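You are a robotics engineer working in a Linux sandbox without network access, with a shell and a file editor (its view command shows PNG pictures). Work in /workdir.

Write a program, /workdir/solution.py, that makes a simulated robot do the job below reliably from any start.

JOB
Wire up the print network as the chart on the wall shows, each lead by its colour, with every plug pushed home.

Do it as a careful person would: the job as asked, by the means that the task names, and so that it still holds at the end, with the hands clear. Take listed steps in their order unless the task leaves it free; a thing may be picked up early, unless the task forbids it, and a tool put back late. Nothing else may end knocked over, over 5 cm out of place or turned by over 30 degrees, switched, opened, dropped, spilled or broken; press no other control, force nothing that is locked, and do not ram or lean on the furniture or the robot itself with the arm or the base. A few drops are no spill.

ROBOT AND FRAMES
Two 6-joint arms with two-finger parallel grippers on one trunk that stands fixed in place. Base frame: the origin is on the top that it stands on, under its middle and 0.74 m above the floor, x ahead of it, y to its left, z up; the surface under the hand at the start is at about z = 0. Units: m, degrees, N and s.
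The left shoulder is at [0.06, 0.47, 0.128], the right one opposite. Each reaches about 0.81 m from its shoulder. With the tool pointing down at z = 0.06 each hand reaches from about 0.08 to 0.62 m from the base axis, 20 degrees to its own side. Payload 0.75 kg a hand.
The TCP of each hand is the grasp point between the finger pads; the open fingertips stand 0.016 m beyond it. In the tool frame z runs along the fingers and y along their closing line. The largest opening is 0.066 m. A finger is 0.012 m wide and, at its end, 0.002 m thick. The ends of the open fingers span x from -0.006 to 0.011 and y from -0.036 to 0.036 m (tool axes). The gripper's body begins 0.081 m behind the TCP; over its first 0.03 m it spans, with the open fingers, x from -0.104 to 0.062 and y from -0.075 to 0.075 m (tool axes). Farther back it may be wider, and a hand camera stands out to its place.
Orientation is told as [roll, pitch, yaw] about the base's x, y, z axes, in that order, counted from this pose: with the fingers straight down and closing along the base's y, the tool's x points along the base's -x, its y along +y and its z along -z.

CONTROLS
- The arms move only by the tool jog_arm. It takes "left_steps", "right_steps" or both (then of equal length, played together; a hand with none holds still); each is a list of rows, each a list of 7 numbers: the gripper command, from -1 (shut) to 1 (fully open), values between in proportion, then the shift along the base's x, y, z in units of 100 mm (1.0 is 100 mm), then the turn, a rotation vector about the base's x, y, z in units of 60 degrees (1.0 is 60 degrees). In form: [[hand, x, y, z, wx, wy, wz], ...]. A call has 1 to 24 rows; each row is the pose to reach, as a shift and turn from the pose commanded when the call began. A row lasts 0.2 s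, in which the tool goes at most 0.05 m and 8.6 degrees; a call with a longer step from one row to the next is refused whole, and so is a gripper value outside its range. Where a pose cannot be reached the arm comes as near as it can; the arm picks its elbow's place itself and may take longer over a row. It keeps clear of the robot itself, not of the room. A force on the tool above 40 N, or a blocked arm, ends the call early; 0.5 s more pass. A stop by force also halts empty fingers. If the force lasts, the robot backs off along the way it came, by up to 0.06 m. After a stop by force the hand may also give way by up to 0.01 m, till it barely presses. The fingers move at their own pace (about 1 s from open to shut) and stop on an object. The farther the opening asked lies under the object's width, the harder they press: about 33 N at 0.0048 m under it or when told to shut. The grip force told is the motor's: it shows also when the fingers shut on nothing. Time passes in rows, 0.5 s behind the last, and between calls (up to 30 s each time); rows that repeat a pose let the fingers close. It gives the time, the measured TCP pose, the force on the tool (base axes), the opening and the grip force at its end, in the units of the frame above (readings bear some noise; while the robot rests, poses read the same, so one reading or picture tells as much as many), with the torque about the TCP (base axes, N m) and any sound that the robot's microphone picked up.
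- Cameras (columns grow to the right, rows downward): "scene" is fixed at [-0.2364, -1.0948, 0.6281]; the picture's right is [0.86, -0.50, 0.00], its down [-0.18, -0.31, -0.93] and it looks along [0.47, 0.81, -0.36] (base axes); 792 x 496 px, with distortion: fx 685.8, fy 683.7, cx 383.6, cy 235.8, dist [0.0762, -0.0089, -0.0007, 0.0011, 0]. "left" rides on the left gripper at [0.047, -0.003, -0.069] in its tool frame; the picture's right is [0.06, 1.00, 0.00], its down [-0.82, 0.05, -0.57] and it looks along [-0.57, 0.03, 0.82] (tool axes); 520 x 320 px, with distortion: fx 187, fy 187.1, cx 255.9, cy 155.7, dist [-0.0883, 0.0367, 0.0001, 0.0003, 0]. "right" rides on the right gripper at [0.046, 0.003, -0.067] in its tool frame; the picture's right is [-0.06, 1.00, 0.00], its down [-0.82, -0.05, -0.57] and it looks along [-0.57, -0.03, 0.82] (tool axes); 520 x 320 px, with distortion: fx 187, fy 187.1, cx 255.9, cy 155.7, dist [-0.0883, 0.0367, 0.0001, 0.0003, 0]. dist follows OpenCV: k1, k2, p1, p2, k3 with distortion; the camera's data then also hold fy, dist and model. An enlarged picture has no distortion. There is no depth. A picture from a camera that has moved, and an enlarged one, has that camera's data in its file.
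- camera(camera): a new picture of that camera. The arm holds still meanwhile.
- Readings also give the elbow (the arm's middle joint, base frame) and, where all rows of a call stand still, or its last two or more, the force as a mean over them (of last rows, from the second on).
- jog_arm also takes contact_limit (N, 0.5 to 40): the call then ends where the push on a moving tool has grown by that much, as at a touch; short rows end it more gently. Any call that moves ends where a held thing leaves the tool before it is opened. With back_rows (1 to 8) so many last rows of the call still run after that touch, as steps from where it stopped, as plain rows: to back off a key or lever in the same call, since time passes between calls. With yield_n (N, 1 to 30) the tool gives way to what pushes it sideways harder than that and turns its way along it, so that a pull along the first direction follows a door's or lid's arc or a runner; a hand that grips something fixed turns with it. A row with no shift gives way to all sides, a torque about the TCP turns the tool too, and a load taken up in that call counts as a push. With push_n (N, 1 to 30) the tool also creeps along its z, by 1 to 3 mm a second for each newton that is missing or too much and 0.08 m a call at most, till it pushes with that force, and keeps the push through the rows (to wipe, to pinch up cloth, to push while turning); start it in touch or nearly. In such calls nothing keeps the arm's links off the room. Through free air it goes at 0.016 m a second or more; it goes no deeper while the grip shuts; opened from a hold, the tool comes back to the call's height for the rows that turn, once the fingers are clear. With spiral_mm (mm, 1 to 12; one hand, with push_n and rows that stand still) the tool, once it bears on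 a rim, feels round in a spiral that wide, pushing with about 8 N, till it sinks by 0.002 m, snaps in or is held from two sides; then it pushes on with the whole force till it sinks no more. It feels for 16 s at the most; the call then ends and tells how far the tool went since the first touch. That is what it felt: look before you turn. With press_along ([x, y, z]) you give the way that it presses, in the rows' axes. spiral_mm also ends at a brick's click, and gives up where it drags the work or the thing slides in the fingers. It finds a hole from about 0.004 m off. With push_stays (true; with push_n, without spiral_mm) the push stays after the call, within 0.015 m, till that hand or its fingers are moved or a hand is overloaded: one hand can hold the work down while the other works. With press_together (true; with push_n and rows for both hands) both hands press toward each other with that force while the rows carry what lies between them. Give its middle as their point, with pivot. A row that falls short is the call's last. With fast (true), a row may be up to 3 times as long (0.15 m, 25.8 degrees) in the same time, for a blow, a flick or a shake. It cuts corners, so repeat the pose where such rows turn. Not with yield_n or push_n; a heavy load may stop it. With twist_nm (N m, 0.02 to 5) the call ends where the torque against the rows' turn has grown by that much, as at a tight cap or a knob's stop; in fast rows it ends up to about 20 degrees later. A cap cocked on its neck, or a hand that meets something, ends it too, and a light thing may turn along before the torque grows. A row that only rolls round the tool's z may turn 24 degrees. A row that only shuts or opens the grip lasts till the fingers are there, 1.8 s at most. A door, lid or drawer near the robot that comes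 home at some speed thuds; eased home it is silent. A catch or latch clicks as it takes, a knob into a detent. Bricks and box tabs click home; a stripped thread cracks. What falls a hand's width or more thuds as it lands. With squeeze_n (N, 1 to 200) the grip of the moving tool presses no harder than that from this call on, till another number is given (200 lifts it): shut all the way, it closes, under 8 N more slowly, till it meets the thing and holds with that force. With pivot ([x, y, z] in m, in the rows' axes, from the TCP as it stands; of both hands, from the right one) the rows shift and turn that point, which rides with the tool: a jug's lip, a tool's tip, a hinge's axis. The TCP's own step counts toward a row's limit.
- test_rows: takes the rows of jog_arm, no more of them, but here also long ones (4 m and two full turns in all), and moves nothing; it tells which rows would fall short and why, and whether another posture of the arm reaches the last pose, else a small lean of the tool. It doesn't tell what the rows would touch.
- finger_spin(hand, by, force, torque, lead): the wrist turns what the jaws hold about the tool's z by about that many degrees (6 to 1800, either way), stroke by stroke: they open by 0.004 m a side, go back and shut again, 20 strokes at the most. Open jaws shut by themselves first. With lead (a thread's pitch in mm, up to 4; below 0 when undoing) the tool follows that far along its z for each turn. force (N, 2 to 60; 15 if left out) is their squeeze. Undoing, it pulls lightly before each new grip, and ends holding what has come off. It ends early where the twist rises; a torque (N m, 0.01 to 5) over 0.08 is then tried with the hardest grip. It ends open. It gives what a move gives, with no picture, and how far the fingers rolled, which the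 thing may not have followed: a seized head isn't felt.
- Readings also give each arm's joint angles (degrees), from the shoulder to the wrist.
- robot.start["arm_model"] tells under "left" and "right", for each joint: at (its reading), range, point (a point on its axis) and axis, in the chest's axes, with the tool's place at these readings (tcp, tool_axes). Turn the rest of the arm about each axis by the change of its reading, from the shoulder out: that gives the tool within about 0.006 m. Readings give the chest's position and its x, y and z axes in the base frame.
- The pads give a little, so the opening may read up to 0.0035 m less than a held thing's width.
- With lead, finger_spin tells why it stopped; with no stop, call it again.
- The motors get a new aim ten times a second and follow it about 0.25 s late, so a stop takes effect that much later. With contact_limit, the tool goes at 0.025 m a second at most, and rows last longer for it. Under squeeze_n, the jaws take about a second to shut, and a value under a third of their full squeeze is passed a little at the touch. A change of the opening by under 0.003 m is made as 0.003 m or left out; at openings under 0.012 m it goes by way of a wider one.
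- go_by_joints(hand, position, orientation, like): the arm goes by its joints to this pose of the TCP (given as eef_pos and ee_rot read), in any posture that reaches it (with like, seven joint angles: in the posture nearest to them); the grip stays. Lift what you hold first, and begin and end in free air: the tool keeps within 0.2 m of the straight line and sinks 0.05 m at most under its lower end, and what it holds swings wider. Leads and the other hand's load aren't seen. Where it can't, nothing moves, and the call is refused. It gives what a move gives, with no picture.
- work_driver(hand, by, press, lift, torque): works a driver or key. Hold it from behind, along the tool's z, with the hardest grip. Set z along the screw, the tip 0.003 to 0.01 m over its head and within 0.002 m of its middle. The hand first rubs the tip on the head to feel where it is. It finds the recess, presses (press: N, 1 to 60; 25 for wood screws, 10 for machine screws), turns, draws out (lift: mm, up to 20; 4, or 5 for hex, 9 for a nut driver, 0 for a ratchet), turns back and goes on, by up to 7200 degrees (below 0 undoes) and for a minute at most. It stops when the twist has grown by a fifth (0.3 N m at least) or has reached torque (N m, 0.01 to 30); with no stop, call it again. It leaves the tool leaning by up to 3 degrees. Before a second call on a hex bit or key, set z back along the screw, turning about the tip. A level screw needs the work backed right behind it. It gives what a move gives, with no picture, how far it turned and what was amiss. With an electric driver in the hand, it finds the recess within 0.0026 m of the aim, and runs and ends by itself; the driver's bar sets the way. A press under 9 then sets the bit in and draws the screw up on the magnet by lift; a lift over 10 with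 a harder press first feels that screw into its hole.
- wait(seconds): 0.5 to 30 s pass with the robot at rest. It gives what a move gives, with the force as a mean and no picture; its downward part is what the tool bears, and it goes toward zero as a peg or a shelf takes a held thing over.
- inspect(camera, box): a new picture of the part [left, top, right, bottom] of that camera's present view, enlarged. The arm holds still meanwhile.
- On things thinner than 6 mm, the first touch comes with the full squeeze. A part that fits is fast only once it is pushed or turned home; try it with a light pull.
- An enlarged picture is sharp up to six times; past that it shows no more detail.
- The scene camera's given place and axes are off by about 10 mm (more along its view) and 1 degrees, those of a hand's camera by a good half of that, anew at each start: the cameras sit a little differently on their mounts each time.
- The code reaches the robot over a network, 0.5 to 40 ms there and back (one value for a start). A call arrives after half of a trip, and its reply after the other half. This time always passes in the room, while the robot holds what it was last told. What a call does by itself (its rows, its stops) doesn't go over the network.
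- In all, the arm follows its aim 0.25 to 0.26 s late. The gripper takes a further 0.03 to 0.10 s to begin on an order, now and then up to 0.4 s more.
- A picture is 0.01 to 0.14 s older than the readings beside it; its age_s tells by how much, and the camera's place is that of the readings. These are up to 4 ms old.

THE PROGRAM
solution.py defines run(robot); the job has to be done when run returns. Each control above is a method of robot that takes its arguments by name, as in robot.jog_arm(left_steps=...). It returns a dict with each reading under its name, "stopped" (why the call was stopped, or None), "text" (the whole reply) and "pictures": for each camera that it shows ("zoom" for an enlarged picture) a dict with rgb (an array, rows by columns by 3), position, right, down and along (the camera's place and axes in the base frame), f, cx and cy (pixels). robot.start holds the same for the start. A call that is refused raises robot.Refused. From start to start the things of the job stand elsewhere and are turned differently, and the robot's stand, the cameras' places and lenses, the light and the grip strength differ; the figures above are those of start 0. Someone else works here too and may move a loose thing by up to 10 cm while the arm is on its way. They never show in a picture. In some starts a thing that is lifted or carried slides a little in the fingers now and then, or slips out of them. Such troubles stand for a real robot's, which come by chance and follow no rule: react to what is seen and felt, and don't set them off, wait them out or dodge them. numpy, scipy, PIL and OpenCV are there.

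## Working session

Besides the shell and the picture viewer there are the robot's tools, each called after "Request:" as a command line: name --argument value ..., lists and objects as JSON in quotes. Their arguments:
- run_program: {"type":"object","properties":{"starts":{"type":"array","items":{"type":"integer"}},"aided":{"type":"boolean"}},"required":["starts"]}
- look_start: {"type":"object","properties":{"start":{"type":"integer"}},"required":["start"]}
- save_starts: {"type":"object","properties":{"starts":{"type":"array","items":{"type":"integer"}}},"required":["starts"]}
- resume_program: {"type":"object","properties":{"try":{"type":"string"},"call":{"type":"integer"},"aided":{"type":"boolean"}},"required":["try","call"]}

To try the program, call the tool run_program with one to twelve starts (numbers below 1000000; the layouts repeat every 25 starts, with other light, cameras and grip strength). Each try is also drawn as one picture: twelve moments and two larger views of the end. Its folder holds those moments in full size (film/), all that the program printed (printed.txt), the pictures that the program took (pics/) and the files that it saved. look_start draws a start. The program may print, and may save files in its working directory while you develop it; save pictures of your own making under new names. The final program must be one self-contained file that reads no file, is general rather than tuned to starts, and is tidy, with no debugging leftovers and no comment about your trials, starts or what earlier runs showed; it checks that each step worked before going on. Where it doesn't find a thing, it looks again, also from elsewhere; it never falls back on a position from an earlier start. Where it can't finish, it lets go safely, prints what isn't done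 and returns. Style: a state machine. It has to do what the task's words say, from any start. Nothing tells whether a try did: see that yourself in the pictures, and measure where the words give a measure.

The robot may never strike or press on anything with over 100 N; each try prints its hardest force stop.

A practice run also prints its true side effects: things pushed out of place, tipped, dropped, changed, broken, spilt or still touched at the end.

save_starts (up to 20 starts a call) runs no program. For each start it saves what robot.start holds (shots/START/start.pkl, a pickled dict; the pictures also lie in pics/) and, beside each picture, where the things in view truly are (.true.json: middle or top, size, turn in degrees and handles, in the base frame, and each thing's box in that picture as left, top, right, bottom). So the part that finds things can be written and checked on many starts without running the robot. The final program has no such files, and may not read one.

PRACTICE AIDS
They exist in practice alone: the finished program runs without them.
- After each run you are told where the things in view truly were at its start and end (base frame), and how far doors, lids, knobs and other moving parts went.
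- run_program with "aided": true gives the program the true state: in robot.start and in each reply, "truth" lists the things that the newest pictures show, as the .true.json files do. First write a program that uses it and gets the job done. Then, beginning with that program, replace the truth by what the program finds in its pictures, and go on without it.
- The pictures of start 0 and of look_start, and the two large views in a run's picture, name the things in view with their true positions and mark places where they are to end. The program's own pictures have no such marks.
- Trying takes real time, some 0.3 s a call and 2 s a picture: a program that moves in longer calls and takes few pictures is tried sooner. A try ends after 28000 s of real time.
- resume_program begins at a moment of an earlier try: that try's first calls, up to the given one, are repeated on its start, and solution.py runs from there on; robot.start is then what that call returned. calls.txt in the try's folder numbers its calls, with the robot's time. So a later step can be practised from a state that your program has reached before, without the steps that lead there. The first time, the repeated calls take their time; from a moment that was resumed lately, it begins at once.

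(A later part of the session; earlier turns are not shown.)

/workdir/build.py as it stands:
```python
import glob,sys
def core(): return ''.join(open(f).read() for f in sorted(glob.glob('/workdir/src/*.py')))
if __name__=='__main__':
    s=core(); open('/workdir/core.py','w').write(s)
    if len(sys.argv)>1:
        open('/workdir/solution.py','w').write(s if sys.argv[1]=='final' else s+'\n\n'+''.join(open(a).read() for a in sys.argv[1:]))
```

```bash
cd /workdir && cat src/35_fingers.py src/40_plugs.py src/45_chart.py
```

```text
# ---------------------------------------------------------------------------------------------
# The fingertips, which show where a hand's camera truly sits
# ---------------------------------------------------------------------------------------------

# Corners of a fingertip's outline in tool axes (mm); y counts outward from the pad.
FINGER_OUTLINE = np.array([[9.3, 7.7, 3.2], [7.4, 0, 16.15], [-2.9, 0, 15.85], [-10.6, 2.05, -6.75]])


def finger_edges(gap):
    points, directions = [], []
    for side in (1, -1):
        corners = (FINGER_OUTLINE * MM + [0, gap / 2, 0]) * [1, side, 1]
        for a, b in zip(corners, corners[1:]):
            points.append(a + (b - a) * np.linspace(0.12, 0.88, 14)[:, None])
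            directions.append(np.tile(unit(b - a) * side, (14, 1)))
    return np.vstack(points), np.vstack(directions)


def fit_fingers(picture, gap, stated):
    """The tool's pose in the camera's frame, and the share of the fingers' outline that matched."""
    points, directions = finger_edges(gap)

    def outline(pose):
        pixels = picture.project(apply(pose, points))
        tangents = unit(picture.project(apply(pose, points + directions * MM)) - pixels)
        return pixels, tangents[:, ::-1] * [-1, 1]

    tone = np.sqrt(picture.grey)
    shifts = grid(*[np.arange(-21, 22, 1.5) * MM] * 3)
    pixels = picture.project(apply(stated, points)[None] + shifts[:, None])
    normals, coarse = outline(stated)[1], blurred(tone, 2.5)
    contrast = sample(coarse, pixels + 4 * normals) - sample(coarse, pixels - 4 * normals)
    pose = shifted(stated, shifts[np.argmax(np.clip(contrast, -3, 3).sum(axis=1))])
    fine = blurred(tone, 0.8)
    for reach in (10, 6, 4, 3, 3):
        pixels, normals = outline(pose)
        steps = np.arange(-reach - 1, reach + 2)
        response = np.gradient(sample(fine, pixels[:, None] + steps[:, None] * normals[:, None]), axis=1)
        offsets, strength = best_offsets(response, reach)
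        weights = (strength > 0.3) * picture.contains(pixels) / 0.5 ** 2
        pose, _, fit = edge_step(picture, pose, apply(pose, points), normals, offsets, weights,
                                 stated, spread(8, 0.4), reach / 2)
    return pose, np.mean(fit > 0.5)


def finger_mask(picture, gap, tool_in_camera):
    """1 where the fingers cover the picture."""
    roots = [[-23.6, 5.5, -45], [-23.6, 45, -45], [17.5, 42, -50], [16, 6, -45]]
    corners = np.vstack([FINGER_OUTLINE, roots]) * MM + [0, gap / 2, 0]
    return cover(np.zeros_like(picture.grey), picture, tool_in_camera, (corners, corners * [1, -1, 1]))


# ---------------------------------------------------------------------------------------------
# Plugs. A plug's frame: the middle of its body, x toward its nose, z up when it is upright.
# ---------------------------------------------------------------------------------------------

HUES = {"red": (-2, 9, 6.5, 0.45), "orange": (25, 8, 6, 0.45), "yellow": (53.5, 14.5, 6.5, 0.45),
        "green": (124, 24, 18, 0.32), "blue": (216, 20, 15, 0.42)}      # hue, spread, fringe, saturation
COLOURS = (*HUES, "black", "grey")
BODY = 32 * MM
CORD_LENGTH = 0.36


def rounded_box(size, radius, middle=(0, 0, 0)):
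    angles = np.linspace(0, np.pi / 2, 4)
    corner = np.array([[np.cos(a) * np.cos(b), np.sin(a) * np.cos(b), np.sin(b)]
                       for a in angles for b in angles[:-1]] + [[0, 0, 1]])
    signs = grid([-1, 1], [-1, 1], [-1, 1])[:, None]
    return ((signs * (np.divide(size, 2) - radius + radius * corner)).reshape(-1, 3) + middle) * MM


def turned_part(*profile):
    return np.vstack([np.c_[np.full(24, x), circle(0, 0, 2 * radius, 24)] for x, radius in profile]) * MM


@dataclass(frozen=True)
class Shape:
    width: float
    height: float
    nose_length: float
    body: np.ndarray
    nose: np.ndarray

    @property
    def tip(self):
        return np.array([BODY / 2 + self.nose_length, 0, 0])

    def looks(self, colour):
        """The sets of parts that may show in a lead's colour. In the shade, the metal nose is dark too."""
        return [(self.body, BOOT), (self.body, BOOT, self.nose)][:1 + (colour in ("black", "shaded grey"))]

    def hulls(self, pose):
        """Two convex solids that enclose a plug at this pose, with a little to spare."""
        return [apply(pose, np.vstack([self.body, end]) * [1.05, 1.2, 1.2]) for end in (self.nose, BOOT)]


BOOT = turned_part((-16, 4.5), (-31, 2.85))
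CORD = turned_part((-29.5, 3.6), (-45, 3.6))
SPINE = grid(np.arange(-28, 14, 4), [0], [0]) * MM
SHAPES = {
    "lan": Shape(14.6 * MM, 14 * MM, 14 * MM, rounded_box((32, 14.6, 14), 1.7),
                 rounded_box((14, 11.7, 8), 0.1, (23, 0, 0))),
    "usb": Shape(16 * MM, 12 * MM, 8 * MM, rounded_box((32, 16, 12), 1.7),
                 rounded_box((8, 12, 4.5), 0.1, (20, 0, 0))),
    "dc": Shape(14 * MM, 14 * MM, 9.5 * MM, turned_part((16, 6.1), (15.7, 6.7), (15.1, 7), (-13.1, 7), (-16, 5)),
                turned_part((16, 2.75), (25.5, 2.75))),
}


@dataclass(eq=False)
class Plug:
    """A plug as it was last seen, and how clearly."""
    pose: np.ndarray
    score: float


def separation(plug, other):
    """The least distance between the axes of two plugs."""
    return np.linalg.norm(apply(plug, SPINE)[:, None] - apply(other, SPINE), axis=2).min()


def cord_course(plug, other):
    """About where the cord runs between two plugs of one lead, as points on the table."""
    share = np.linspace(0, 1, 50)[:, None]

    def course(depth):
        a, b, d, c = (apply(pose, [-31 * MM - back, 0, 0])[:2] for pose in (plug, other) for back in (0, depth))
        return a * (1 - share) ** 3 + 3 * share * (1 - share) * (b * (1 - share) + c * share) + d * share ** 3

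    return min(map(course, np.arange(0.03, 0.3, 0.015)),
               key=lambda points: abs(np.linalg.norm(np.diff(points, axis=0), axis=1).sum() - CORD_LENGTH))


def cord_height(pose):
    """How high a cord may hang at this place, on its way down from a socket."""
    return 0.012 + 0.033 * ramp(pose[0, 3], -0.15, -0.08)


def trailed(plug, grip, pull):
    """About where a plug comes to lie when its cord is taken at a point and pulled along the table."""
    place, length = plug[:2, 3], np.linalg.norm(plug[:2, 3] - grip[:2])
    for hand in np.linspace(grip, grip + pull, 6)[:, :2]:
        way = unit(place - hand)
        place = hand + way * length
    return frame(turn([0, 0, np.arctan2(way[1], way[0])]), [*place, 0])


def distance_to_grip(points, plug):
    """How near the points on the table come to the stretch over which the fingers take a plug."""
    return np.linalg.norm(points[:, None] - apply(plug, SPINE[1:-2])[:, :2], axis=2).min()


def silhouette(picture, pose, parts, covers, spacing):
    """Points (camera frame) on the outline of convex parts, and their outward normals in the picture.

    Points that fall inside another part or inside one of the covers are left out.
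    """
    hulls = []
    for part in (*parts, *covers):
        points = apply(pose, part)
        pixels = picture.project(points)
        ring = cv2.convexHull(pixels.astype(np.float32), returnPoints=False)[:, 0]
        ring = np.r_[ring, ring[0]]
        edges = np.diff(pixels[ring], axis=0)
        hulls.append((points[ring], pixels[ring[:-1]], edges, unit(edges[:, ::-1] * [1, -1])))
    step = spacing * picture.f / max(pose[2, 3], 0.02)
    all_points, all_normals = [], []
    for index, (corners, _, edges, normals) in enumerate(hulls[:len(parts)]):
        run = np.r_[0, np.cumsum(np.linalg.norm(edges, axis=1))]
        places = np.arange(0, run[-1], max(step, run[-1] / 300))
        points = np.column_stack([np.interp(places, run, axis) for axis in corners.T])
        pixels, free = picture.project(points), np.ones(len(points), bool)
        for _, starts, _, outward in hulls[:index] + hulls[index + 1:]:
            free &= np.max(pixels @ outward.T - np.sum(starts * outward, axis=1), axis=1) > 0.3 * step
        all_points.append(points[free])
        all_normals.append(normals[np.searchsorted(run, places[free], "right") - 1])
    return np.vstack(all_points), np.vstack(all_normals)


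class View:
    """A picture, the pose in the row's frame from which it was taken, and its colours."""

    def __init__(self, picture, camera, hidden, landmarks=0):
        self.picture, self.camera, self.to_camera = picture, camera, inverse(camera)
        self.hidden, self.landmarks = hidden, landmarks
        pixels = np.dstack(np.meshgrid(*map(np.arange, picture.size)))
        rays = np.dstack([(pixels - picture.centre) / picture.f, np.ones_like(picture.grey)]) @ camera[:3, :3].T
        ground = camera[:3, 3] + rays * camera[2, 3] / np.maximum(-rays[..., 2:], 1e-3)
        self.table = (ground[..., 0] < 0) & (np.abs(ground[..., 1] + 0.04) < 0.54) & (hidden < 0.5)
        self.relative = blurred(picture.rgb, 0.8) / self.table_colour()
        self.tone = blurred(np.sqrt(picture.rgb), 0.9)
        self.maps = {}

    def table_colour(self):
        """The colour that the bare table has, or would have, at each pixel."""
        small = cv2.resize(self.picture.rgb, None, fx=0.2, fy=0.2, interpolation=cv2.INTER_AREA)
        size, level = small.shape[1::-1], small.mean(axis=2)
        bare = cv2.resize(np.float32(self.table), size, interpolation=cv2.INTER_AREA) > 0.9
        bare &= np.ptp(small, axis=2) < 0.35 * level
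        if bare.sum() < 20:
            return np.full(3, np.percentile(level, 95), np.float32)
        bare &= level > 0.6 * np.percentile(level[bare], 80)
        sigma = np.clip(0.004 * self.picture.f / self.camera[2, 3], 4, 14)
        tint, level = small / (level[..., None] + 1), level[..., None]

        def local(values, where, alike):
            mean = usual = np.median(values[where], axis=0)
            for _ in range(3):
                weight = np.float32(where & alike(values / mean))
                mean = (blurred(values * weight[..., None], sigma).reshape(values.shape) + 0.01 * usual) \
                    / (blurred(weight, sigma)[..., None] + 0.01)
            return mean

        unclipped = bare & (small.max(axis=2) < 249)
        colour = local(level, bare, lambda ratio: ratio[..., 0] > 0.93) \
            * local(tint, unclipped if unclipped.sum() > 20 else bare, lambda ratio: np.ptp(ratio, axis=2) < 0.045)
        return cv2.resize(colour, tuple(self.picture.size))

    def likeness(self, colour):
        """From 0 to 1 at each pixel: how much it looks like a lead of this colour."""
        if colour not in self.maps:
            red, green, blue = np.moveaxis(self.relative, 2, 0)
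            level = self.relative.mean(axis=2)
            saturation = np.ptp(self.relative, axis=2) / (self.relative.max(axis=2) + 0.1)
            if colour in HUES:
                hue, width, fringe, full = HUES[colour]
                off = (np.arctan2(1.732 * (green - blue), 2 * red - green - blue) / DEG - hue + 180) % 360 - 180
                likeness = ramp(saturation, 0.12, full) * ramp(np.abs(off), width + fringe, width)
            elif colour == "black":
                likeness = ramp(level, 0.6, 0.4) * ramp(saturation, 0.3, 0.18)
            elif colour == "shaded blue":       # deeper than the metal nose, which may mirror a blue front
                likeness = self.likeness("blue") * ramp(saturation, 0.3, 0.48)
            elif colour == "shaded grey":       # between the fingers its tint fades, but no other lead is near
                likeness = np.maximum(self.likeness("grey"),
                                      self.table * ramp(level, 0.75, 0.55) * ramp(saturation, 0.24, 0.16))
            else:
                tint = blurred((blue - (red + green) / 2) / (level + 0.1), 0.8)
                likeness = ramp(tint, 0.012, 0.048) * ramp(level, 0.3, 0.42) * ramp(level, 1.02, 0.95) \
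                    * ramp(saturation, 0.24, 0.16)
            self.maps[colour] = np.float32(likeness)
        return self.maps[colour]

    def others(self, colour):
        """From 0 to 1 at each pixel: how much it looks like a coloured lead that is not this one."""
        if ("not", colour) not in self.maps:
            brightest = np.max([self.likeness(other) for other in HUES if other not in colour], axis=0)
            self.maps["not", colour] = ramp(brightest - self.likeness(colour), 0.3, 0.7)
        return self.maps["not", colour]

    def surely(self, colour):
        """As likeness, but only over the table, and without a lead's shadow or the glow of a blue one."""
        if ("surely", colour) not in self.maps:
            likeness = self.likeness(colour) * self.table
            if colour == "black":
                likeness *= ramp(self.relative.mean(axis=2), 0.4, 0.3)
            elif colour == "grey":
                likeness = ramp(likeness, 0.45, 0.8) * ramp(blurred(self.likeness("blue"), 5), 0.05, 0.01)
            self.maps["surely", colour] = likeness
        return self.maps["surely", colour]

    def foreign(self, colour):
        """From 0 to 1 at each pixel over the table: how surely it shows another lead."""
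        if ("foreign", colour) not in self.maps:
            dull = [self.surely(other) for other in ("black", "grey") if colour in HUES]
            self.maps["foreign", colour] = np.max([self.others(colour) * self.table, *dull], axis=0)
        return self.maps["foreign", colour]

    def shows(self, points):
        """Which of the points (row frame) are in the picture and not behind the fingers."""
        points = apply(self.to_camera, points)
        pixels = self.picture.project(points)
        return self.picture.contains(pixels) & (points[:, 2] > 0) & (sample(self.hidden, pixels[None])[0] < 0.5)

    def value(self, image, points):
        """The mean of an image over points in the row's frame."""
        return sample(image, self.picture.project(apply(self.to_camera, points))[None]).mean()

    def intrusion(self, colour, tool, opening, height):
        """Near 1 if another lead passes between or under the fingers, up to this height on them."""
        across = np.arange(-opening / 2 - 4 * MM, opening / 2 + 4.1 * MM, MM)
        points = grid(np.arange(-7, 12, 3) * MM, across, 16 * MM - np.linspace(0, height, 4))
        width = self.value(self.foreign(colour), apply(tool, points)) * len(across) * MM
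        return width / (width + MM)

    def clutter(self, colour, tool, opening, height):
        """As intrusion, but it also counts the lead itself where a finger would land on it."""
        across = np.outer([-1, 1], [opening / 2 / MM, opening / 2 / MM + 3]).ravel()
        own = self.value(self.surely(colour), apply(tool, grid([-5, 2, 9], across, [10, 16]) * MM))
        return self.intrusion(colour, tool, opening, height) + 3 * own

    def caught_side(self, colour, kind, pose):
        """1 or -1 if a cord lies along the left or the right of a held plug's top, else 0."""
        alien = self.others(colour) if colour == "grey" else 1 - self.likeness(colour)
        places = np.linspace(-1, 1, 7) * (SHAPES[kind].width / 2 / MM - 1)
        top = SHAPES[kind].height / 2 / MM - 0.5
        heights = np.sqrt(top ** 2 - places ** 2) if kind == "dc" else np.full(len(places), top)
        covered = np.array([self.value(alien, apply(pose, grid(np.arange(-13, 9), [y], [z]) * MM))
                            for y, z in zip(places, heights)])
        return np.sign(covered @ places) if covered.max() > 0.4 else 0

    def shows_plug(self, pose):
        return self.shows(apply(pose, grid([-36, -16, 0, 10], [-4, 4], [0]) * MM)).all()

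    def match(self, colour, kind, pose, shifts=np.zeros((1, 3))):
        """How well a plug at this pose, moved by each of the shifts, matches the colours: up to 1."""
        return np.max([self.match_parts(colour, parts, self.to_camera @ pose, shifts @ self.camera[:3, :3])
                       for parts in SHAPES[kind].looks(colour)], axis=0)

    def match_parts(self, colour, parts, pose, shifts):
        points, normals = silhouette(self.picture, pose, parts, (CORD,), 3 * MM)
        pixels = self.picture.project(points[None] + shifts[:, None])
        across = normals * max(1.8, 1.6 * MM * self.picture.f / max(pose[2, 3], 0.02))
        likeness, others = self.likeness(colour), self.others(colour)
        known = self.picture.contains(pixels) * (1 - sample(self.hidden, pixels + across)) \
            * (1 - 0.7 * sample(others, pixels - across))
        contrast = (sample(likeness, pixels - across) - sample(likeness, pixels + across)) * known
        spine = self.picture.project(apply(pose, SPINE)[None] + shifts[:, None])
        filled = (sample(likeness, spine) + 0.7 * sample(others, spine)).mean(axis=1)
        return contrast.sum(axis=1) / np.maximum(known.sum(axis=1), 0.6 * len(points)) * (0.4 + 0.6 * filled)

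    def best_match(self, colour, kind, poses, shifts):
        scores = np.array([self.match(colour, kind, pose, shifts) for pose in poses])
        row, column = np.unravel_index(np.argmax(scores), scores.shape)
        return shifted(poses[row], shifts[column]), scores[row, column]

    def refine(self, colour, kind, pose, prior, covariance):
        """Fits a plug's outline to the edges. The covariance is in the axes of the prior pose."""
        pose, prior = self.to_camera @ pose, self.to_camera @ prior
        fits = [self.refine_parts(colour, parts, pose, prior, in_axes(covariance, prior[:3, :3]))
                for parts in SHAPES[kind].looks(colour)]
        return self.camera @ max(fits, key=lambda fit: fit[1])[0]

    def refine_parts(self, colour, parts, pose, prior, covariance):
        picture = self.picture
        per_mm = picture.f * MM / max(pose[2, 3], 0.02)
        for reach in (1.8, 1.2, 0.8, 0.5):
            points, normals = silhouette(picture, pose, parts, (CORD,), MM * max(1, 1.5 / per_mm))
            pixels, window = picture.project(points), reach * per_mm + 1
            steps = np.arange(-int(window) - 2, int(window) + 3)
            lines = pixels[:, None] + steps[:, None] * normals[:, None]
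            edge = np.linalg.norm(np.gradient(sample(self.tone, lines), axis=1), axis=2)
            aside = normals[:, None] * max(2, 0.7 * per_mm)
            inside, outside = (sample(self.likeness(colour), lines + side * aside) for side in (-1, 1))
            response = np.minimum(edge, 1.5) * (0.25 + np.maximum(inside - outside, 0)) + 0.05 * edge
            if colour.split()[-1] in HUES:      # the metal nose mirrors a little of a front's colour
                response *= ramp(inside, 0.4, 0.9)
            offsets, strength = best_offsets(response, window)
            noise = max(0.7, 0.25 * per_mm)
            weights = ramp(strength, 0.04, 0.25) * picture.contains(pixels) / noise ** 2
            pose, _, fit = edge_step(picture, pose, points, normals, offsets, weights, prior, covariance,
                                     max(window, 1.5 * noise))
        strain = between(prior, pose) @ np.linalg.solve(covariance, between(prior, pose))
        return pose, np.mean(fit * weights) * noise ** 2 - strain / 200

    def trailing_cord(self, colour, pose):
        """From 0 to 1: how much it looks as if a cord left the back of a plug at this pose."""
        bends, lengths = np.meshgrid(np.arange(-48, 49, 6) * DEG, np.arange(3, 31, 3), indexing="ij")
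        points = np.dstack([-31 - lengths * np.cos(bends), lengths * np.sin(bends), -lengths / 8]) * MM
        pixels = self.picture.project(apply(self.to_camera @ pose, points))
        along = sample(self.likeness(colour), pixels) + 0.5 * sample(self.others(colour), pixels)
        along = np.where(self.picture.contains(pixels), along, 0.5)
        return min(1, 1.3 * along.mean(axis=1).max())

    def follow_cord(self, colour, pose, steps):
        """Points on the cord, 6 mm apart from a plug's boot on: for each a pose, and how well it shows."""
        likeness = self.likeness(colour) * self.table
        passable = np.maximum(likeness, 0.5 * np.maximum(self.others(colour), self.hidden))
        bends = np.arange(-24, 25, 6) * DEG
        paths, scores = np.array([[[*apply(pose, [-31 * MM, 0, 0]), heading(pose)]]]), np.zeros(1)

        def across(image, ends):
            aside = np.c_[-np.sin(ends[:, 3]), np.cos(ends[:, 3]), 0 * ends[:, 3]] * 2 * MM
            points = apply(self.to_camera, [ends[:, :3] + side * aside for side in (-1, 0, 1)])
            return sample(image, self.picture.project(points)).mean(axis=0)

        for _ in range(steps):
            paths, bend = np.repeat(paths, len(bends), axis=0), np.tile(bends, len(paths))
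            x, y, z, yaw = paths[:, -1].T + np.outer([0, 0, 0, 1], bend)
            ends = np.c_[x - 6 * MM * np.cos(yaw), y - 6 * MM * np.sin(yaw), np.maximum(z - 3 * MM, 3 * MM), yaw]
            scores = np.repeat(scores, len(bends)) + across(passable, ends) - 3 * bend ** 2
            best = np.argsort(-scores)[:300]
            paths, scores = np.concatenate([paths, ends[:, None]], axis=1)[best], scores[best]
        return [(frame(turn([0, 0, end[3]]), end[:3]), shown)
                for end, shown in zip(paths[0], across(likeness, paths[0]))][1:]

    def plug_score(self, colour, kind, pose):
        return self.match(colour, kind, pose)[0] * (0.65 + 0.35 * self.trailing_cord(colour, pose))

    def loose_plugs(self, colour, kind, least=0.35):
        """The plugs of a colour that lie on the table, the clearest first."""
        shape, cell = SHAPES[kind], 2 * MM
        origin = np.array([0, 0.52, shape.height / 2])
        flat, seen = self.picture.on_plane(self.likeness(colour) * self.table, self.to_camera, origin,
                                           [0, -cell, 0], [-cell, 0, 0], (560, 200))
        thick, found = blurred(flat * seen, 2.2), []
        for _ in range(8):
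            _, peak, _, (column, row) = cv2.minMaxLoc(thick)
            if peak < 0.42:
                break
            cv2.circle(thick, (column, row), 9, 0, -1)
            place = origin - np.array([row, column, 0]) * cell
            if any(np.linalg.norm(place - plug.pose[:3, 3]) < 0.02 and plug.score > 0.7 for plug in found):
                continue
            shifts = grid(*[np.arange(-12, 13, 2)] * 2, [0]) * MM
            guesses = [self.best_match(colour, kind, [frame(turn([0, 0, yaw]), place)], shifts)
                       for yaw in np.arange(-180, 180, 15) * DEG]
            pose, score = max(guesses, key=lambda guess: guess[1] * (2 + self.trailing_cord(colour, guess[0])
                                                                     + 0.15 * guess[0][0, 0]))
            if score < 0.7 * least:
                continue
            poses = [moved(pose, np.array([0, 0, 0, 0, 0, yaw])) for yaw in np.arange(-9, 10, 3) * DEG]
            pose, _ = self.best_match(colour, kind, poses, grid(*[np.arange(-2, 3)] * 2, [0]) * MM)
            pose = self.refine(colour, kind, pose, pose, spread(np.array([3, 3, 0.6]), np.array([1.5, 2, 6])))
            score = self.plug_score(colour, kind, pose)
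            if score > least and pose[0, 3] < -6 * MM and self.shows_plug(pose):
                found.append(Plug(pose, score))
        distinct = []
        for plug in sorted(found, key=lambda plug: -plug.score):
            if all(separation(plug.pose, other.pose) > 9 * MM for other in distinct):
                distinct.append(plug)
        return distinct


# ---------------------------------------------------------------------------------------------
# The chart. It draws the devices as they stand, with a square in the lead's colour for each socket.
# ---------------------------------------------------------------------------------------------

WALL = 0.17         # about how far the wall is behind the fronts


def colour_name(relative):
    """The lead's colour that is nearest to a colour given relative to white."""
    red, green, blue = relative
    if relative.max() < 0.33 or np.ptp(relative) < 0.25 * relative.max():
        return "black" if relative.mean() < 0.36 else "grey"
    hue = np.arctan2(1.732 * (green - blue), 2 * red - green - blue) / DEG
    return min(HUES, key=lambda name: abs((hue - HUES[name][0] + 180) % 360 - 180))


def terminal_colours(picture, camera):
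    """The colours of the chart's squares that the picture shows, from left to right."""
    cell = 1.5 * MM
    flat, seen = picture.on_plane(picture.rgb, inverse(camera), [WALL, 0.6, 0.6], [0, -cell, 0], [0, 0, -cell],
                                  (880, 300))
    paper = cv2.morphologyEx(blurred(flat, 1.5), cv2.MORPH_CLOSE, np.ones((31, 31)))
    relative = blurred(flat, 0.7) / (paper + 1)
    inked = cv2.morphologyEx((1 - relative.min(axis=2)) * seen, cv2.MORPH_OPEN, np.ones((9, 9)))
    _, _, boxes, middles = cv2.connectedComponentsWithStats(np.uint8(inked > 0.18))
    squares = middles[(boxes[:, 2:4].max(axis=1) < 26) & (np.ptp(boxes[:, 2:4], axis=1) < 6)]
    rows = [squares[np.abs(squares[:, 1] - row) < 7] for row in squares[:, 1]]
    return [colour_name(relative[row - 2:row + 3, column - 2:column + 3].mean(axis=(0, 1)))
            for column, row in sorted(np.int32(max(rows, key=len, default=[])).tolist())]


def is_wiring(colours):
    """Whether these colours, one for each socket, join the sockets in pairs of one kind."""
    pairs = Counter(zip(colours, (socket.kind for socket in SOCKETS)))
    return len(colours) == len(SOCKETS) and set(pairs.values()) == {2} and len(set(colours)) == len(pairs)
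```

```bash
cd /workdir && echo '{}' > cfg.json && python3 build.py shim.py && python3 -c "import ast;ast.parse(open('solution.py').read())" && python3 -m pyflakes core.py 2>&1 | head; df -h /workdir | tail -1
```

```text
python3.13: No module named pyflakes
/dev/vda        252G  7.0G   75G   9% /
```

Request:
run_program --starts '[48,49,50,51,52,53,54,55,56,57,58,59]'

```text
start 48: the program ran to its end; ended at 676 s after 432 calls; force stops 0; side effects: none; picture: runs/059_start48/film.png
truly, at the start (base frame, m): black usb lead middle [0.262, 0.36, 0.003]; black usb plug middle [0.372, 0.405, 0.006], turned -81.0 degrees; black usb plug middle [0.38, 0.351, 0.006], turned -81.0 degrees; blue network lead middle [0.282, 0.168, 0.003]; blue network plug middle [0.377, 0.241, 0.007], turned -65.0 degrees; blue network plug middle [0.4, 0.192, 0.007], turned -65.0 degrees; yellow network lead middle [0.26, 0.058, 0.003]; yellow network plug middle [0.368, 0.124, 0.007], turned -63.0 degrees; yellow network plug middle [0.372, 0.072, 0.007], turned -67.0 degrees; green network lead middle [0.289, -0.034, 0.003]; green network plug middle [0.4, 0.002, 0.007], turned -83.0 degrees; green network plug middle [0.409, -0.05, 0.007], turned -86.0 degrees; grey usb lead middle [0.249, -0.11, 0.003]; grey usb plug middle [0.364, -0.088, 0.006], turned -92.0 degrees; grey usb plug middle [0.362, -0.142, 0.006], turned -92.0 degrees; red power lead middle [0.297, -0.272, 0.005]
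truly, at the end (base frame, m): black usb lead middle [0.337, 0.345, 0.026]; black usb plug middle [0.449, 0.384, 0.047], turned -89.0 degrees; black usb plug middle [0.449, 0.311, 0.047], turned -90.0 degrees; blue network lead middle [0.347, 0.15, 0.027]; blue network plug middle [0.451, 0.251, 0.046], turned -89.0 degrees; blue network plug middle [0.451, 0.047, 0.046], turned -90.0 degrees; yellow network lead middle [0.339, 0.129, 0.021]; yellow network plug middle [0.451, 0.176, 0.045], turned -90.0 degrees; yellow network plug middle [0.451, 0.101, 0.046], turned -90.0 degrees; green network lead middle [0.337, -0.045, 0.022]; green network plug middle [0.451, -0.007, 0.045], turned -91.0 degrees; green network plug middle [0.451, -0.08, 0.045], turned -90.0 degrees; grey usb lead middle [0.339, -0.186, 0.026]; grey usb plug middle [0.449, -0.126, 0.047], turned -89.0 degrees; grey usb plug middle [0.448, -0.243, 0.046], turned -90.0 degrees; red power lead middle [0.346, -0.267, 0.025]

start 49: the program ran to its end; ended at 668 s after 412 calls; force stops 0; side effects: none; picture: runs/059_start49/film.png
truly, at the start (base frame, m): black usb lead middle [0.295, 0.315, 0.003]; black usb plug middle [0.388, 0.388, 0.006], turned -65.0 degrees; black usb plug middle [0.411, 0.34, 0.006], turned -65.0 degrees; blue network lead middle [0.228, 0.231, 0.003]; blue network plug middle [0.341, 0.272, 0.007], turned -83.0 degrees; blue network plug middle [0.347, 0.219, 0.007], turned -83.0 degrees; yellow network lead middle [0.283, 0.111, 0.003]; yellow network plug middle [0.396, 0.153, 0.007], turned -83.0 degrees; yellow network plug middle [0.402, 0.099, 0.007], turned -83.0 degrees; green network lead middle [0.313, -0.057, 0.004]; green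 network plug middle [0.404, 0.019, 0.007], turned -61.0 degrees; green network plug middle [0.427, -0.02, 0.007], turned -62.0 degrees; grey usb lead middle [0.318, -0.106, 0.003]; grey usb plug middle [0.43, -0.072, 0.006], turned -88.0 degrees; grey usb plug middle [0.435, -0.126, 0.006], turned -85.0 degrees; red power lead middle [0.243, -0.219, 0.004]
truly, at the end (base frame, m): black usb lead middle [0.337, 0.349, 0.025]; black usb plug middle [0.45, 0.384, 0.046], turned -90.0 degrees; black usb plug middle [0.449, 0.311, 0.046], turned -90.0 degrees; blue network lead middle [0.347, 0.15, 0.026]; blue network plug middle [0.45, 0.251, 0.046], turned -90.0 degrees; blue network plug middle [0.451, 0.047, 0.045], turned -90.0 degrees; yellow network lead middle [0.342, 0.138, 0.017]; yellow network plug middle [0.451, 0.176, 0.045], turned -89.0 degrees; yellow network plug middle [0.451, 0.101, 0.045], turned -89.0 degrees; green network lead middle [0.346, -0.077, 0.024]; green network plug middle [0.451, -0.008, 0.047], turned -88.0 degrees; green network plug middle [0.451, -0.08, 0.046], turned -90.0 degrees; grey usb lead middle [0.341, -0.173, 0.023]; grey usb plug middle [0.45, -0.126, 0.046], turned -90.0 degrees; grey usb plug middle [0.449, -0.244, 0.046], turned -91.0 degrees; red power lead middle [0.347, -0.271, 0.024]
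approach (PRINT SERVER LAN): the plug is not where it was

start 50: the program ran to its end; ended at 650 s after 420 calls; force stops 0; side effects: none; picture: runs/059_start50/film.png
truly, at the start (base frame, m): black usb lead middle [0.216, 0.344, 0.003]; black usb plug middle [0.313, 0.411, 0.006], turned -69.0 degrees; black usb plug middle [0.333, 0.36, 0.006], turned -69.0 degrees; blue network lead middle [0.146, 0.187, 0.003]; blue network plug middle [0.263, 0.214, 0.007], turned -90.0 degrees; blue network plug middle [0.263, 0.16, 0.007], turned -90.0 degrees; yellow network lead middle [0.258, 0.095, 0.003]; yellow network plug middle [0.367, 0.146, 0.007], turned -78.0 degrees; yellow network plug middle [0.378, 0.093, 0.007], turned -78.0 degrees; green network lead middle [0.255, -0.026, 0.004]; green network plug middle [0.363, 0.011, 0.007], turned -87.0 degrees; green network plug middle [0.374, -0.015, 0.007], turned -72.0 degrees; grey usb lead middle [0.262, -0.089, 0.003]; grey usb plug middle [0.379, -0.101, 0.006], turned -106.0 degrees; grey usb plug middle [0.362, -0.151, 0.006], turned -109.0 degrees; red power lead middle [0.203, -0.208, 0.003]
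truly, at the end (base frame, m): black usb lead middle [0.287, 0.346, 0.026]; black usb plug middle [0.399, 0.384, 0.047], turned -90.0 degrees; black usb plug middle [0.399, 0.311, 0.047], turned -90.0 degrees; blue network lead middle [0.298, 0.151, 0.027]; blue network plug middle [0.401, 0.251, 0.046], turned -90.0 degrees; blue network plug middle [0.401, 0.047, 0.046], turned -90.0 degrees; yellow network lead middle [0.288, 0.13, 0.022]; yellow network plug middle [0.401, 0.176, 0.046], turned -90.0 degrees; yellow network plug middle [0.401, 0.101, 0.046], turned -90.0 degrees; green network lead middle [0.287, -0.045, 0.023]; green network plug middle [0.401, -0.007, 0.045], turned -90.0 degrees; green network plug middle [0.402, -0.08, 0.046], turned -90.0 degrees; grey usb lead middle [0.289, -0.185, 0.024]; grey usb plug middle [0.4, -0.126, 0.046], turned -90.0 degrees; grey usb plug middle [0.398, -0.244, 0.046], turned -91.0 degrees; red power lead middle [0.297, -0.272, 0.024]

start 51: the program ran to its end; ended at 600 s after 385 calls; force stops 0; side effects: none; picture: runs/059_start51/film.png
truly, at the start (base frame, m): black usb lead middle [0.325, 0.383, 0.003]; black usb plug middle [0.438, 0.419, 0.006], turned -80.0 degrees; black usb plug middle [0.44, 0.366, 0.006], turned -86.0 degrees; blue network lead middle [0.281, 0.275, 0.005]; blue network plug middle [0.398, 0.315, 0.007], turned -77.0 degrees; blue network plug middle [0.395, 0.266, 0.008], turned -80.0 degrees; yellow network lead middle [0.356, 0.278, 0.003]; yellow network plug middle [0.474, 0.257, 0.007], turned -114.0 degrees; yellow network plug middle [0.453, 0.207, 0.007], turned -113.0 degrees; green network lead middle [0.332, 0.127, 0.003]; green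 network plug middle [0.445, 0.087, 0.007], turned -123.0 degrees; green network plug middle [0.416, 0.042, 0.007], turned -123.0 degrees; grey usb lead middle [0.257, -0.055, 0.003]; grey usb plug middle [0.374, -0.042, 0.006], turned -97.0 degrees; grey usb plug middle [0.368, -0.095, 0.006], turned -97.0 degrees; red power lead middle [0.294, -0.166, 0.003]
truly, at the end (base frame, m): black usb lead middle [0.387, 0.395, 0.026]; black usb plug middle [0.499, 0.434, 0.047], turned -90.0 degrees; black usb plug middle [0.499, 0.361, 0.047], turned -90.0 degrees; blue network lead middle [0.396, 0.198, 0.028]; blue network plug middle [0.5, 0.301, 0.046], turned -89.0 degrees; blue network plug middle [0.5, 0.097, 0.046], turned -90.0 degrees; yellow network lead middle [0.387, 0.189, 0.022]; yellow network plug middle [0.501, 0.226, 0.046], turned -90.0 degrees; yellow network plug middle [0.501, 0.151, 0.046], turned -90.0 degrees; green network lead middle [0.387, 0.003, 0.023]; green network plug middle [0.501, 0.043, 0.045], turned -90.0 degrees; green network plug middle [0.501, -0.03, 0.046], turned -89.0 degrees; grey usb lead middle [0.389, -0.135, 0.025]; grey usb plug middle [0.499, -0.076, 0.047], turned -90.0 degrees; grey usb plug middle [0.499, -0.194, 0.046], turned -90.0 degrees; red power lead middle [0.397, -0.219, 0.026]
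approach (COMPUTER LAN): the plug is not where it was

start 52: the program ran to its end; ended at 647 s after 406 calls; force stops 0; side effects: none; picture: runs/059_start52/film.png
truly, at the start (base frame, m): black usb lead middle [0.273, 0.247, 0.003]; black usb plug middle [0.353, 0.333, 0.006], turned -55.0 degrees; black usb plug middle [0.384, 0.29, 0.006], turned -59.0 degrees; blue network lead middle [0.319, 0.197, 0.004]; blue network plug middle [0.434, 0.231, 0.007], turned -84.0 degrees; blue network plug middle [0.436, 0.184, 0.007], turned -85.0 degrees; yellow network lead middle [0.338, 0.119, 0.003]; yellow network plug middle [0.459, 0.117, 0.007], turned -97.0 degrees; yellow network plug middle [0.445, 0.069, 0.007], turned -105.0 degrees; green network lead middle [0.36, -0.03, 0.003]; green network plug middle [0.47, 0.019, 0.007], turned -79.0 degrees; green network plug middle [0.48, -0.034, 0.007], turned -79.0 degrees; grey usb lead middle [0.367, -0.17, 0.003]; grey usb plug middle [0.471, -0.114, 0.006], turned -75.0 degrees; grey usb plug middle [0.485, -0.166, 0.006], turned -75.0 degrees; red power lead middle [0.356, -0.319, 0.005]
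truly, at the end (base frame, m): black usb lead middle [0.387, 0.348, 0.025]; black usb plug middle [0.498, 0.384, 0.046], turned -90.0 degrees; black usb plug middle [0.499, 0.311, 0.046], turned -90.0 degrees; blue network lead middle [0.4, 0.153, 0.022]; blue network plug middle [0.501, 0.251, 0.046], turned -90.0 degrees; blue network plug middle [0.501, 0.048, 0.046], turned -91.0 degrees; yellow network lead middle [0.388, 0.145, 0.024]; yellow network plug middle [0.501, 0.176, 0.046], turned -90.0 degrees; yellow network plug middle [0.501, 0.102, 0.047], turned -90.0 degrees; green network lead middle [0.387, -0.046, 0.024]; green network plug middle [0.501, -0.007, 0.046], turned -90.0 degrees; green network plug middle [0.501, -0.08, 0.047], turned -89.0 degrees; grey usb lead middle [0.389, -0.184, 0.024]; grey usb plug middle [0.499, -0.126, 0.046], turned -89.0 degrees; grey usb plug middle [0.5, -0.244, 0.046], turned -90.0 degrees; red power lead middle [0.397, -0.271, 0.024]

start 53: the program ran to its end; ended at 637 s after 412 calls; force stops 0; side effects: none; picture: runs/059_start53/film.png
truly, at the start (base frame, m): black usb lead middle [0.319, 0.43, 0.003]; black usb plug middle [0.437, 0.438, 0.006], turned -100.0 degrees; black usb plug middle [0.428, 0.385, 0.006], turned -100.0 degrees; blue network lead middle [0.284, 0.231, 0.003]; blue network plug middle [0.381, 0.302, 0.007], turned -67.0 degrees; blue network plug middle [0.402, 0.252, 0.007], turned -67.0 degrees; yellow network lead middle [0.364, 0.172, 0.003]; yellow network plug middle [0.484, 0.186, 0.007], turned -97.0 degrees; yellow network plug middle [0.477, 0.132, 0.007], turned -97.0 degrees; green network lead middle [0.313, 0.068, 0.003]; green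 network plug middle [0.432, 0.087, 0.007], turned -94.0 degrees; green network plug middle [0.428, 0.034, 0.007], turned -94.0 degrees; grey usb lead middle [0.292, -0.097, 0.004]; grey usb plug middle [0.384, -0.02, 0.006], turned -57.0 degrees; grey usb plug middle [0.401, -0.064, 0.006], turned -58.0 degrees; red power lead middle [0.291, -0.16, 0.003]
truly, at the end (base frame, m): black usb lead middle [0.387, 0.399, 0.025]; black usb plug middle [0.499, 0.434, 0.046], turned -90.0 degrees; black usb plug middle [0.499, 0.361, 0.047], turned -90.0 degrees; blue network lead middle [0.398, 0.2, 0.026]; blue network plug middle [0.501, 0.301, 0.046], turned -90.0 degrees; blue network plug middle [0.501, 0.097, 0.046], turned -90.0 degrees; yellow network lead middle [0.389, 0.197, 0.02]; yellow network plug middle [0.501, 0.226, 0.046], turned -90.0 degrees; yellow network plug middle [0.501, 0.152, 0.045], turned -90.0 degrees; green network lead middle [0.387, 0.005, 0.023]; green network plug middle [0.501, 0.043, 0.046], turned -90.0 degrees; green network plug middle [0.501, -0.03, 0.045], turned -90.0 degrees; grey usb lead middle [0.389, -0.136, 0.025]; grey usb plug middle [0.499, -0.076, 0.047], turned -90.0 degrees; grey usb plug middle [0.499, -0.194, 0.047], turned -90.0 degrees; red power lead middle [0.396, -0.22, 0.026]

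start 54: the program ran to its end; ended at 690 s after 437 calls; force stops 0; side effects: none; picture: runs/059_start54/film.png
truly, at the start (base frame, m): black usb lead middle [0.318, 0.29, 0.004]; black usb plug middle [0.435, 0.317, 0.006], turned -91.0 degrees; black usb plug middle [0.43, 0.263, 0.006], turned -90.0 degrees; blue network lead middle [0.21, 0.258, 0.003]; blue network plug middle [0.321, 0.224, 0.008], turned -126.0 degrees; blue network plug middle [0.305, 0.182, 0.007], turned -115.0 degrees; yellow network lead middle [0.31, 0.083, 0.003]; yellow network plug middle [0.423, 0.124, 0.007], turned -83.0 degrees; yellow network plug middle [0.429, 0.071, 0.007], turned -83.0 degrees; green network lead middle [0.304, -0.042, 0.003]; green network plug middle [0.415, 0.004, 0.007], turned -81.0 degrees; green network plug middle [0.424, -0.049, 0.007], turned -81.0 degrees; grey usb lead middle [0.212, -0.111, 0.003]; grey usb plug middle [0.326, -0.082, 0.006], turned -89.0 degrees; grey usb plug middle [0.327, -0.136, 0.006], turned -89.0 degrees; red power lead middle [0.27, -0.277, 0.003]
truly, at the end (base frame, m): black usb lead middle [0.353, 0.304, 0.027]; black usb plug middle [0.448, 0.383, 0.046], turned -88.0 degrees; black usb plug middle [0.449, 0.31, 0.046], turned -89.0 degrees; blue network lead middle [0.353, 0.165, 0.023]; blue network plug middle [0.451, 0.251, 0.046], turned -90.0 degrees; blue network plug middle [0.451, 0.047, 0.046], turned -90.0 degrees; yellow network lead middle [0.338, 0.136, 0.022]; yellow network plug middle [0.451, 0.176, 0.046], turned -90.0 degrees; yellow network plug middle [0.452, 0.101, 0.046], turned -90.0 degrees; green network lead middle [0.337, -0.043, 0.024]; green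 network plug middle [0.451, -0.007, 0.046], turned -90.0 degrees; green network plug middle [0.451, -0.08, 0.046], turned -90.0 degrees; grey usb lead middle [0.339, -0.185, 0.024]; grey usb plug middle [0.45, -0.126, 0.046], turned -90.0 degrees; grey usb plug middle [0.449, -0.244, 0.046], turned -90.0 degrees; red power lead middle [0.347, -0.268, 0.023]
approach (COMPUTER LAN): the plug is not where it was
approach (PRINT SERVER USB): the plug is not where it was
grasp (GATEWAY LAN 1): the fingers don't hold the plug

start 55: the program ran to its end; ended at 676 s after 399 calls; force stops 0; side effects: none; picture: runs/059_start55/film.png
truly, at the start (base frame, m): black usb lead middle [0.274, 0.397, 0.003]; black usb plug middle [0.391, 0.41, 0.006], turned -97.0 degrees; black usb plug middle [0.385, 0.357, 0.006], turned -97.0 degrees; blue network lead middle [0.222, 0.199, 0.003]; blue network plug middle [0.337, 0.232, 0.007], turned -87.0 degrees; blue network plug middle [0.34, 0.179, 0.007], turned -87.0 degrees; yellow network lead middle [0.319, 0.225, 0.004]; yellow network plug middle [0.437, 0.243, 0.007], turned -94.0 degrees; yellow network plug middle [0.433, 0.189, 0.007], turned -94.0 degrees; green network lead middle [0.316, 0.137, 0.003]; green network plug middle [0.438, 0.139, 0.007], turned -107.0 degrees; green network plug middle [0.422, 0.087, 0.007], turned -107.0 degrees; grey usb lead middle [0.297, -0.138, 0.003]; grey usb plug middle [0.413, -0.118, 0.006], turned -94.0 degrees; grey usb plug middle [0.41, -0.172, 0.006], turned -94.0 degrees; red power lead middle [0.244, -0.311, 0.003]
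truly, at the end (base frame, m): black usb lead middle [0.337, 0.346, 0.026]; black usb plug middle [0.449, 0.384, 0.047], turned -90.0 degrees; black usb plug middle [0.449, 0.311, 0.047], turned -90.0 degrees; blue network lead middle [0.348, 0.148, 0.024]; blue network plug middle [0.45, 0.251, 0.046], turned -90.0 degrees; blue network plug middle [0.451, 0.047, 0.046], turned -90.0 degrees; yellow network lead middle [0.337, 0.133, 0.021]; yellow network plug middle [0.451, 0.176, 0.045], turned -90.0 degrees; yellow network plug middle [0.451, 0.101, 0.045], turned -90.0 degrees; green network lead middle [0.39, -0.104, 0.023]; green network plug middle [0.451, -0.008, 0.045], turned -87.0 degrees; green network plug middle [0.451, -0.08, 0.046], turned -90.0 degrees; grey usb lead middle [0.339, -0.184, 0.024]; grey usb plug middle [0.449, -0.126, 0.046], turned -89.0 degrees; grey usb plug middle [0.449, -0.244, 0.047], turned -90.0 degrees; red power lead middle [0.346, -0.271, 0.027]

start 56: the program ran to its end; ended at 568 s after 380 calls; force stops 1, the hardest at 40 N; side effects: none; picture: runs/059_start56/film.png
truly, at the start (base frame, m): black usb lead middle [0.359, 0.342, 0.003]; black usb plug middle [0.464, 0.397, 0.006], turned -76.0 degrees; black usb plug middle [0.477, 0.344, 0.006], turned -76.0 degrees; blue network lead middle [0.324, 0.209, 0.003]; blue network plug middle [0.423, 0.276, 0.007], turned -69.0 degrees; blue network plug middle [0.442, 0.226, 0.007], turned -69.0 degrees; yellow network lead middle [0.352, 0.107, 0.003]; yellow network plug middle [0.472, 0.109, 0.007], turned -102.0 degrees; yellow network plug middle [0.46, 0.056, 0.007], turned -102.0 degrees; green network lead middle [0.369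, -0.041, 0.003]; green network plug middle [0.478, 0.006, 0.007], turned -78.0 degrees; green network plug middle [0.489, -0.046, 0.007], turned -78.0 degrees; grey usb lead middle [0.261, -0.129, 0.003]; grey usb plug middle [0.37, -0.084, 0.006], turned -81.0 degrees; grey usb plug middle [0.379, -0.137, 0.006], turned -81.0 degrees; red power lead middle [0.361, -0.207, 0.003]
truly, at the end (base frame, m): black usb lead middle [0.387, 0.346, 0.026]; black usb plug middle [0.499, 0.384, 0.046], turned -90.0 degrees; black usb plug middle [0.499, 0.311, 0.047], turned -90.0 degrees; blue network lead middle [0.397, 0.148, 0.028]; blue network plug middle [0.501, 0.251, 0.046], turned -90.0 degrees; blue network plug middle [0.501, 0.047, 0.046], turned -90.0 degrees; yellow network lead middle [0.387, 0.138, 0.023]; yellow network plug middle [0.501, 0.176, 0.046], turned -90.0 degrees; yellow network plug middle [0.501, 0.101, 0.046], turned -90.0 degrees; green network lead middle [0.387, -0.041, 0.023]; green network plug middle [0.501, -0.007, 0.045], turned -90.0 degrees; green network plug middle [0.501, -0.079, 0.046], turned -91.0 degrees; grey usb lead middle [0.389, -0.186, 0.024]; grey usb plug middle [0.5, -0.126, 0.046], turned -90.0 degrees; grey usb plug middle [0.5, -0.244, 0.046], turned -90.0 degrees; red power lead middle [0.397, -0.271, 0.025]

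start 57: the program ran to its end; ended at 593 s after 392 calls; force stops 0; side effects: none; picture: runs/059_start57/film.png
truly, at the start (base frame, m): black usb lead middle [0.352, 0.425, 0.003]; black usb plug middle [0.462, 0.384, 0.006], turned -124.0 degrees; black usb plug middle [0.432, 0.339, 0.006], turned -124.0 degrees; blue network lead middle [0.328, 0.185, 0.003]; blue network plug middle [0.42, 0.261, 0.007], turned -64.0 degrees; blue network plug middle [0.444, 0.212, 0.007], turned -64.0 degrees; yellow network lead middle [0.338, 0.09, 0.003]; yellow network plug middle [0.443, 0.147, 0.007], turned -75.0 degrees; yellow network plug middle [0.458, 0.095, 0.007], turned -75.0 degrees; green network lead middle [0.353, -0.051, 0.003]; green network plug middle [0.459, 0.003, 0.007], turned -75.0 degrees; green network plug middle [0.473, -0.048, 0.007], turned -80.0 degrees; grey usb lead middle [0.287, -0.091, 0.004]; grey usb plug middle [0.405, -0.09, 0.007], turned -106.0 degrees; grey usb plug middle [0.39, -0.153, 0.006], turned -105.0 degrees; red power lead middle [0.345, -0.225, 0.003]
truly, at the end (base frame, m): black usb lead middle [0.387, 0.348, 0.026]; black usb plug middle [0.499, 0.384, 0.047], turned -90.0 degrees; black usb plug middle [0.499, 0.311, 0.047], turned -90.0 degrees; blue network lead middle [0.397, 0.15, 0.029]; blue network plug middle [0.501, 0.251, 0.046], turned -90.0 degrees; blue network plug middle [0.501, 0.047, 0.047], turned -90.0 degrees; yellow network lead middle [0.387, 0.132, 0.023]; yellow network plug middle [0.501, 0.176, 0.046], turned -90.0 degrees; yellow network plug middle [0.501, 0.101, 0.046], turned -90.0 degrees; green network lead middle [0.387, -0.045, 0.023]; green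 network plug middle [0.501, -0.007, 0.045], turned -90.0 degrees; green network plug middle [0.501, -0.08, 0.046], turned -90.0 degrees; grey usb lead middle [0.389, -0.184, 0.025]; grey usb plug middle [0.499, -0.126, 0.046], turned -90.0 degrees; grey usb plug middle [0.499, -0.244, 0.047], turned -90.0 degrees; red power lead middle [0.399, -0.276, 0.024]
lift (COMPUTER USB): a cord is caught between the fingers

start 58: the program ran to its end; ended at 593 s after 382 calls; force stops 0; side effects: none; picture: runs/059_start58/film.png
truly, at the start (base frame, m): black usb lead middle [0.305, 0.467, 0.003]; black usb plug middle [0.42, 0.437, 0.006], turned -118.0 degrees; black usb plug middle [0.394, 0.39, 0.006], turned -118.0 degrees; blue network lead middle [0.319, 0.356, 0.003]; blue network plug middle [0.43, 0.309, 0.007], turned -126.0 degrees; blue network plug middle [0.398, 0.265, 0.007], turned -126.0 degrees; yellow network lead middle [0.287, 0.126, 0.003]; yellow network plug middle [0.401, 0.165, 0.007], turned -85.0 degrees; yellow network plug middle [0.406, 0.111, 0.007], turned -85.0 degrees; green network lead middle [0.341, 0.055, 0.003]; green network plug middle [0.46, 0.067, 0.007], turned -98.0 degrees; green network plug middle [0.453, 0.013, 0.007], turned -98.0 degrees; grey usb lead middle [0.352, -0.128, 0.007]; grey usb plug middle [0.466, -0.071, 0.006], turned -70.0 degrees; grey usb plug middle [0.46, -0.138, 0.009], turned -75.0 degrees; red power lead middle [0.284, -0.213, 0.003]
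truly, at the end (base frame, m): black usb lead middle [0.387, 0.398, 0.026]; black usb plug middle [0.499, 0.434, 0.047], turned -90.0 degrees; black usb plug middle [0.499, 0.361, 0.047], turned -90.0 degrees; blue network lead middle [0.397, 0.198, 0.027]; blue network plug middle [0.501, 0.301, 0.046], turned -90.0 degrees; blue network plug middle [0.501, 0.097, 0.046], turned -90.0 degrees; yellow network lead middle [0.387, 0.188, 0.022]; yellow network plug middle [0.501, 0.226, 0.045], turned -90.0 degrees; yellow network plug middle [0.501, 0.151, 0.046], turned -90.0 degrees; green network lead middle [0.387, 0.005, 0.023]; green network plug middle [0.501, 0.043, 0.045], turned -90.0 degrees; green network plug middle [0.501, -0.03, 0.046], turned -90.0 degrees; grey usb lead middle [0.389, -0.135, 0.025]; grey usb plug middle [0.499, -0.076, 0.046], turned -89.0 degrees; grey usb plug middle [0.499, -0.194, 0.046], turned -90.0 degrees; red power lead middle [0.397, -0.221, 0.024]

start 59: the program ran to its end; ended at 653 s after 426 calls; force stops 0; side effects: none; picture: runs/059_start59/film.png
truly, at the start (base frame, m): black usb lead middle [0.275, 0.385, 0.003]; black usb plug middle [0.388, 0.351, 0.006], turned -120.0 degrees; black usb plug middle [0.361, 0.304, 0.006], turned -120.0 degrees; blue network lead middle [0.298, 0.265, 0.003]; blue network plug middle [0.414, 0.234, 0.007], turned -118.0 degrees; blue network plug middle [0.388, 0.186, 0.007], turned -118.0 degrees; yellow network lead middle [0.344, 0.134, 0.003]; yellow network plug middle [0.463, 0.123, 0.007], turned -108.0 degrees; yellow network plug middle [0.447, 0.072, 0.007], turned -108.0 degrees; green network lead middle [0.344, -0.023, 0.003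]; green network plug middle [0.46, 0.01, 0.007], turned -87.0 degrees; green network plug middle [0.462, -0.044, 0.007], turned -87.0 degrees; grey usb lead middle [0.273, -0.099, 0.003]; grey usb plug middle [0.391, -0.088, 0.006], turned -98.0 degrees; grey usb plug middle [0.384, -0.141, 0.006], turned -98.0 degrees; red power lead middle [0.231, -0.179, 0.003]
truly, at the end (base frame, m): black usb lead middle [0.402, 0.306, 0.027]; black usb plug middle [0.499, 0.383, 0.046], turned -89.0 degrees; black usb plug middle [0.499, 0.31, 0.047], turned -89.0 degrees; blue network lead middle [0.405, 0.167, 0.026]; blue network plug middle [0.501, 0.251, 0.046], turned -90.0 degrees; blue network plug middle [0.501, 0.047, 0.046], turned -90.0 degrees; yellow network lead middle [0.388, 0.139, 0.021]; yellow network plug middle [0.501, 0.176, 0.046], turned -90.0 degrees; yellow network plug middle [0.501, 0.101, 0.046], turned -89.0 degrees; green network lead middle [0.387, -0.046, 0.024]; green network plug middle [0.501, -0.007, 0.046], turned -89.0 degrees; green network plug middle [0.501, -0.08, 0.046], turned -90.0 degrees; grey usb lead middle [0.389, -0.186, 0.025]; grey usb plug middle [0.499, -0.126, 0.047], turned -89.0 degrees; grey usb plug middle [0.499, -0.244, 0.046], turned -90.0 degrees; red power lead middle [0.396, -0.27, 0.024]
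approach (POWER DC A): the plug is not where it was
examine (GATEWAY WAN): the plug has slid too far in the fingers
```

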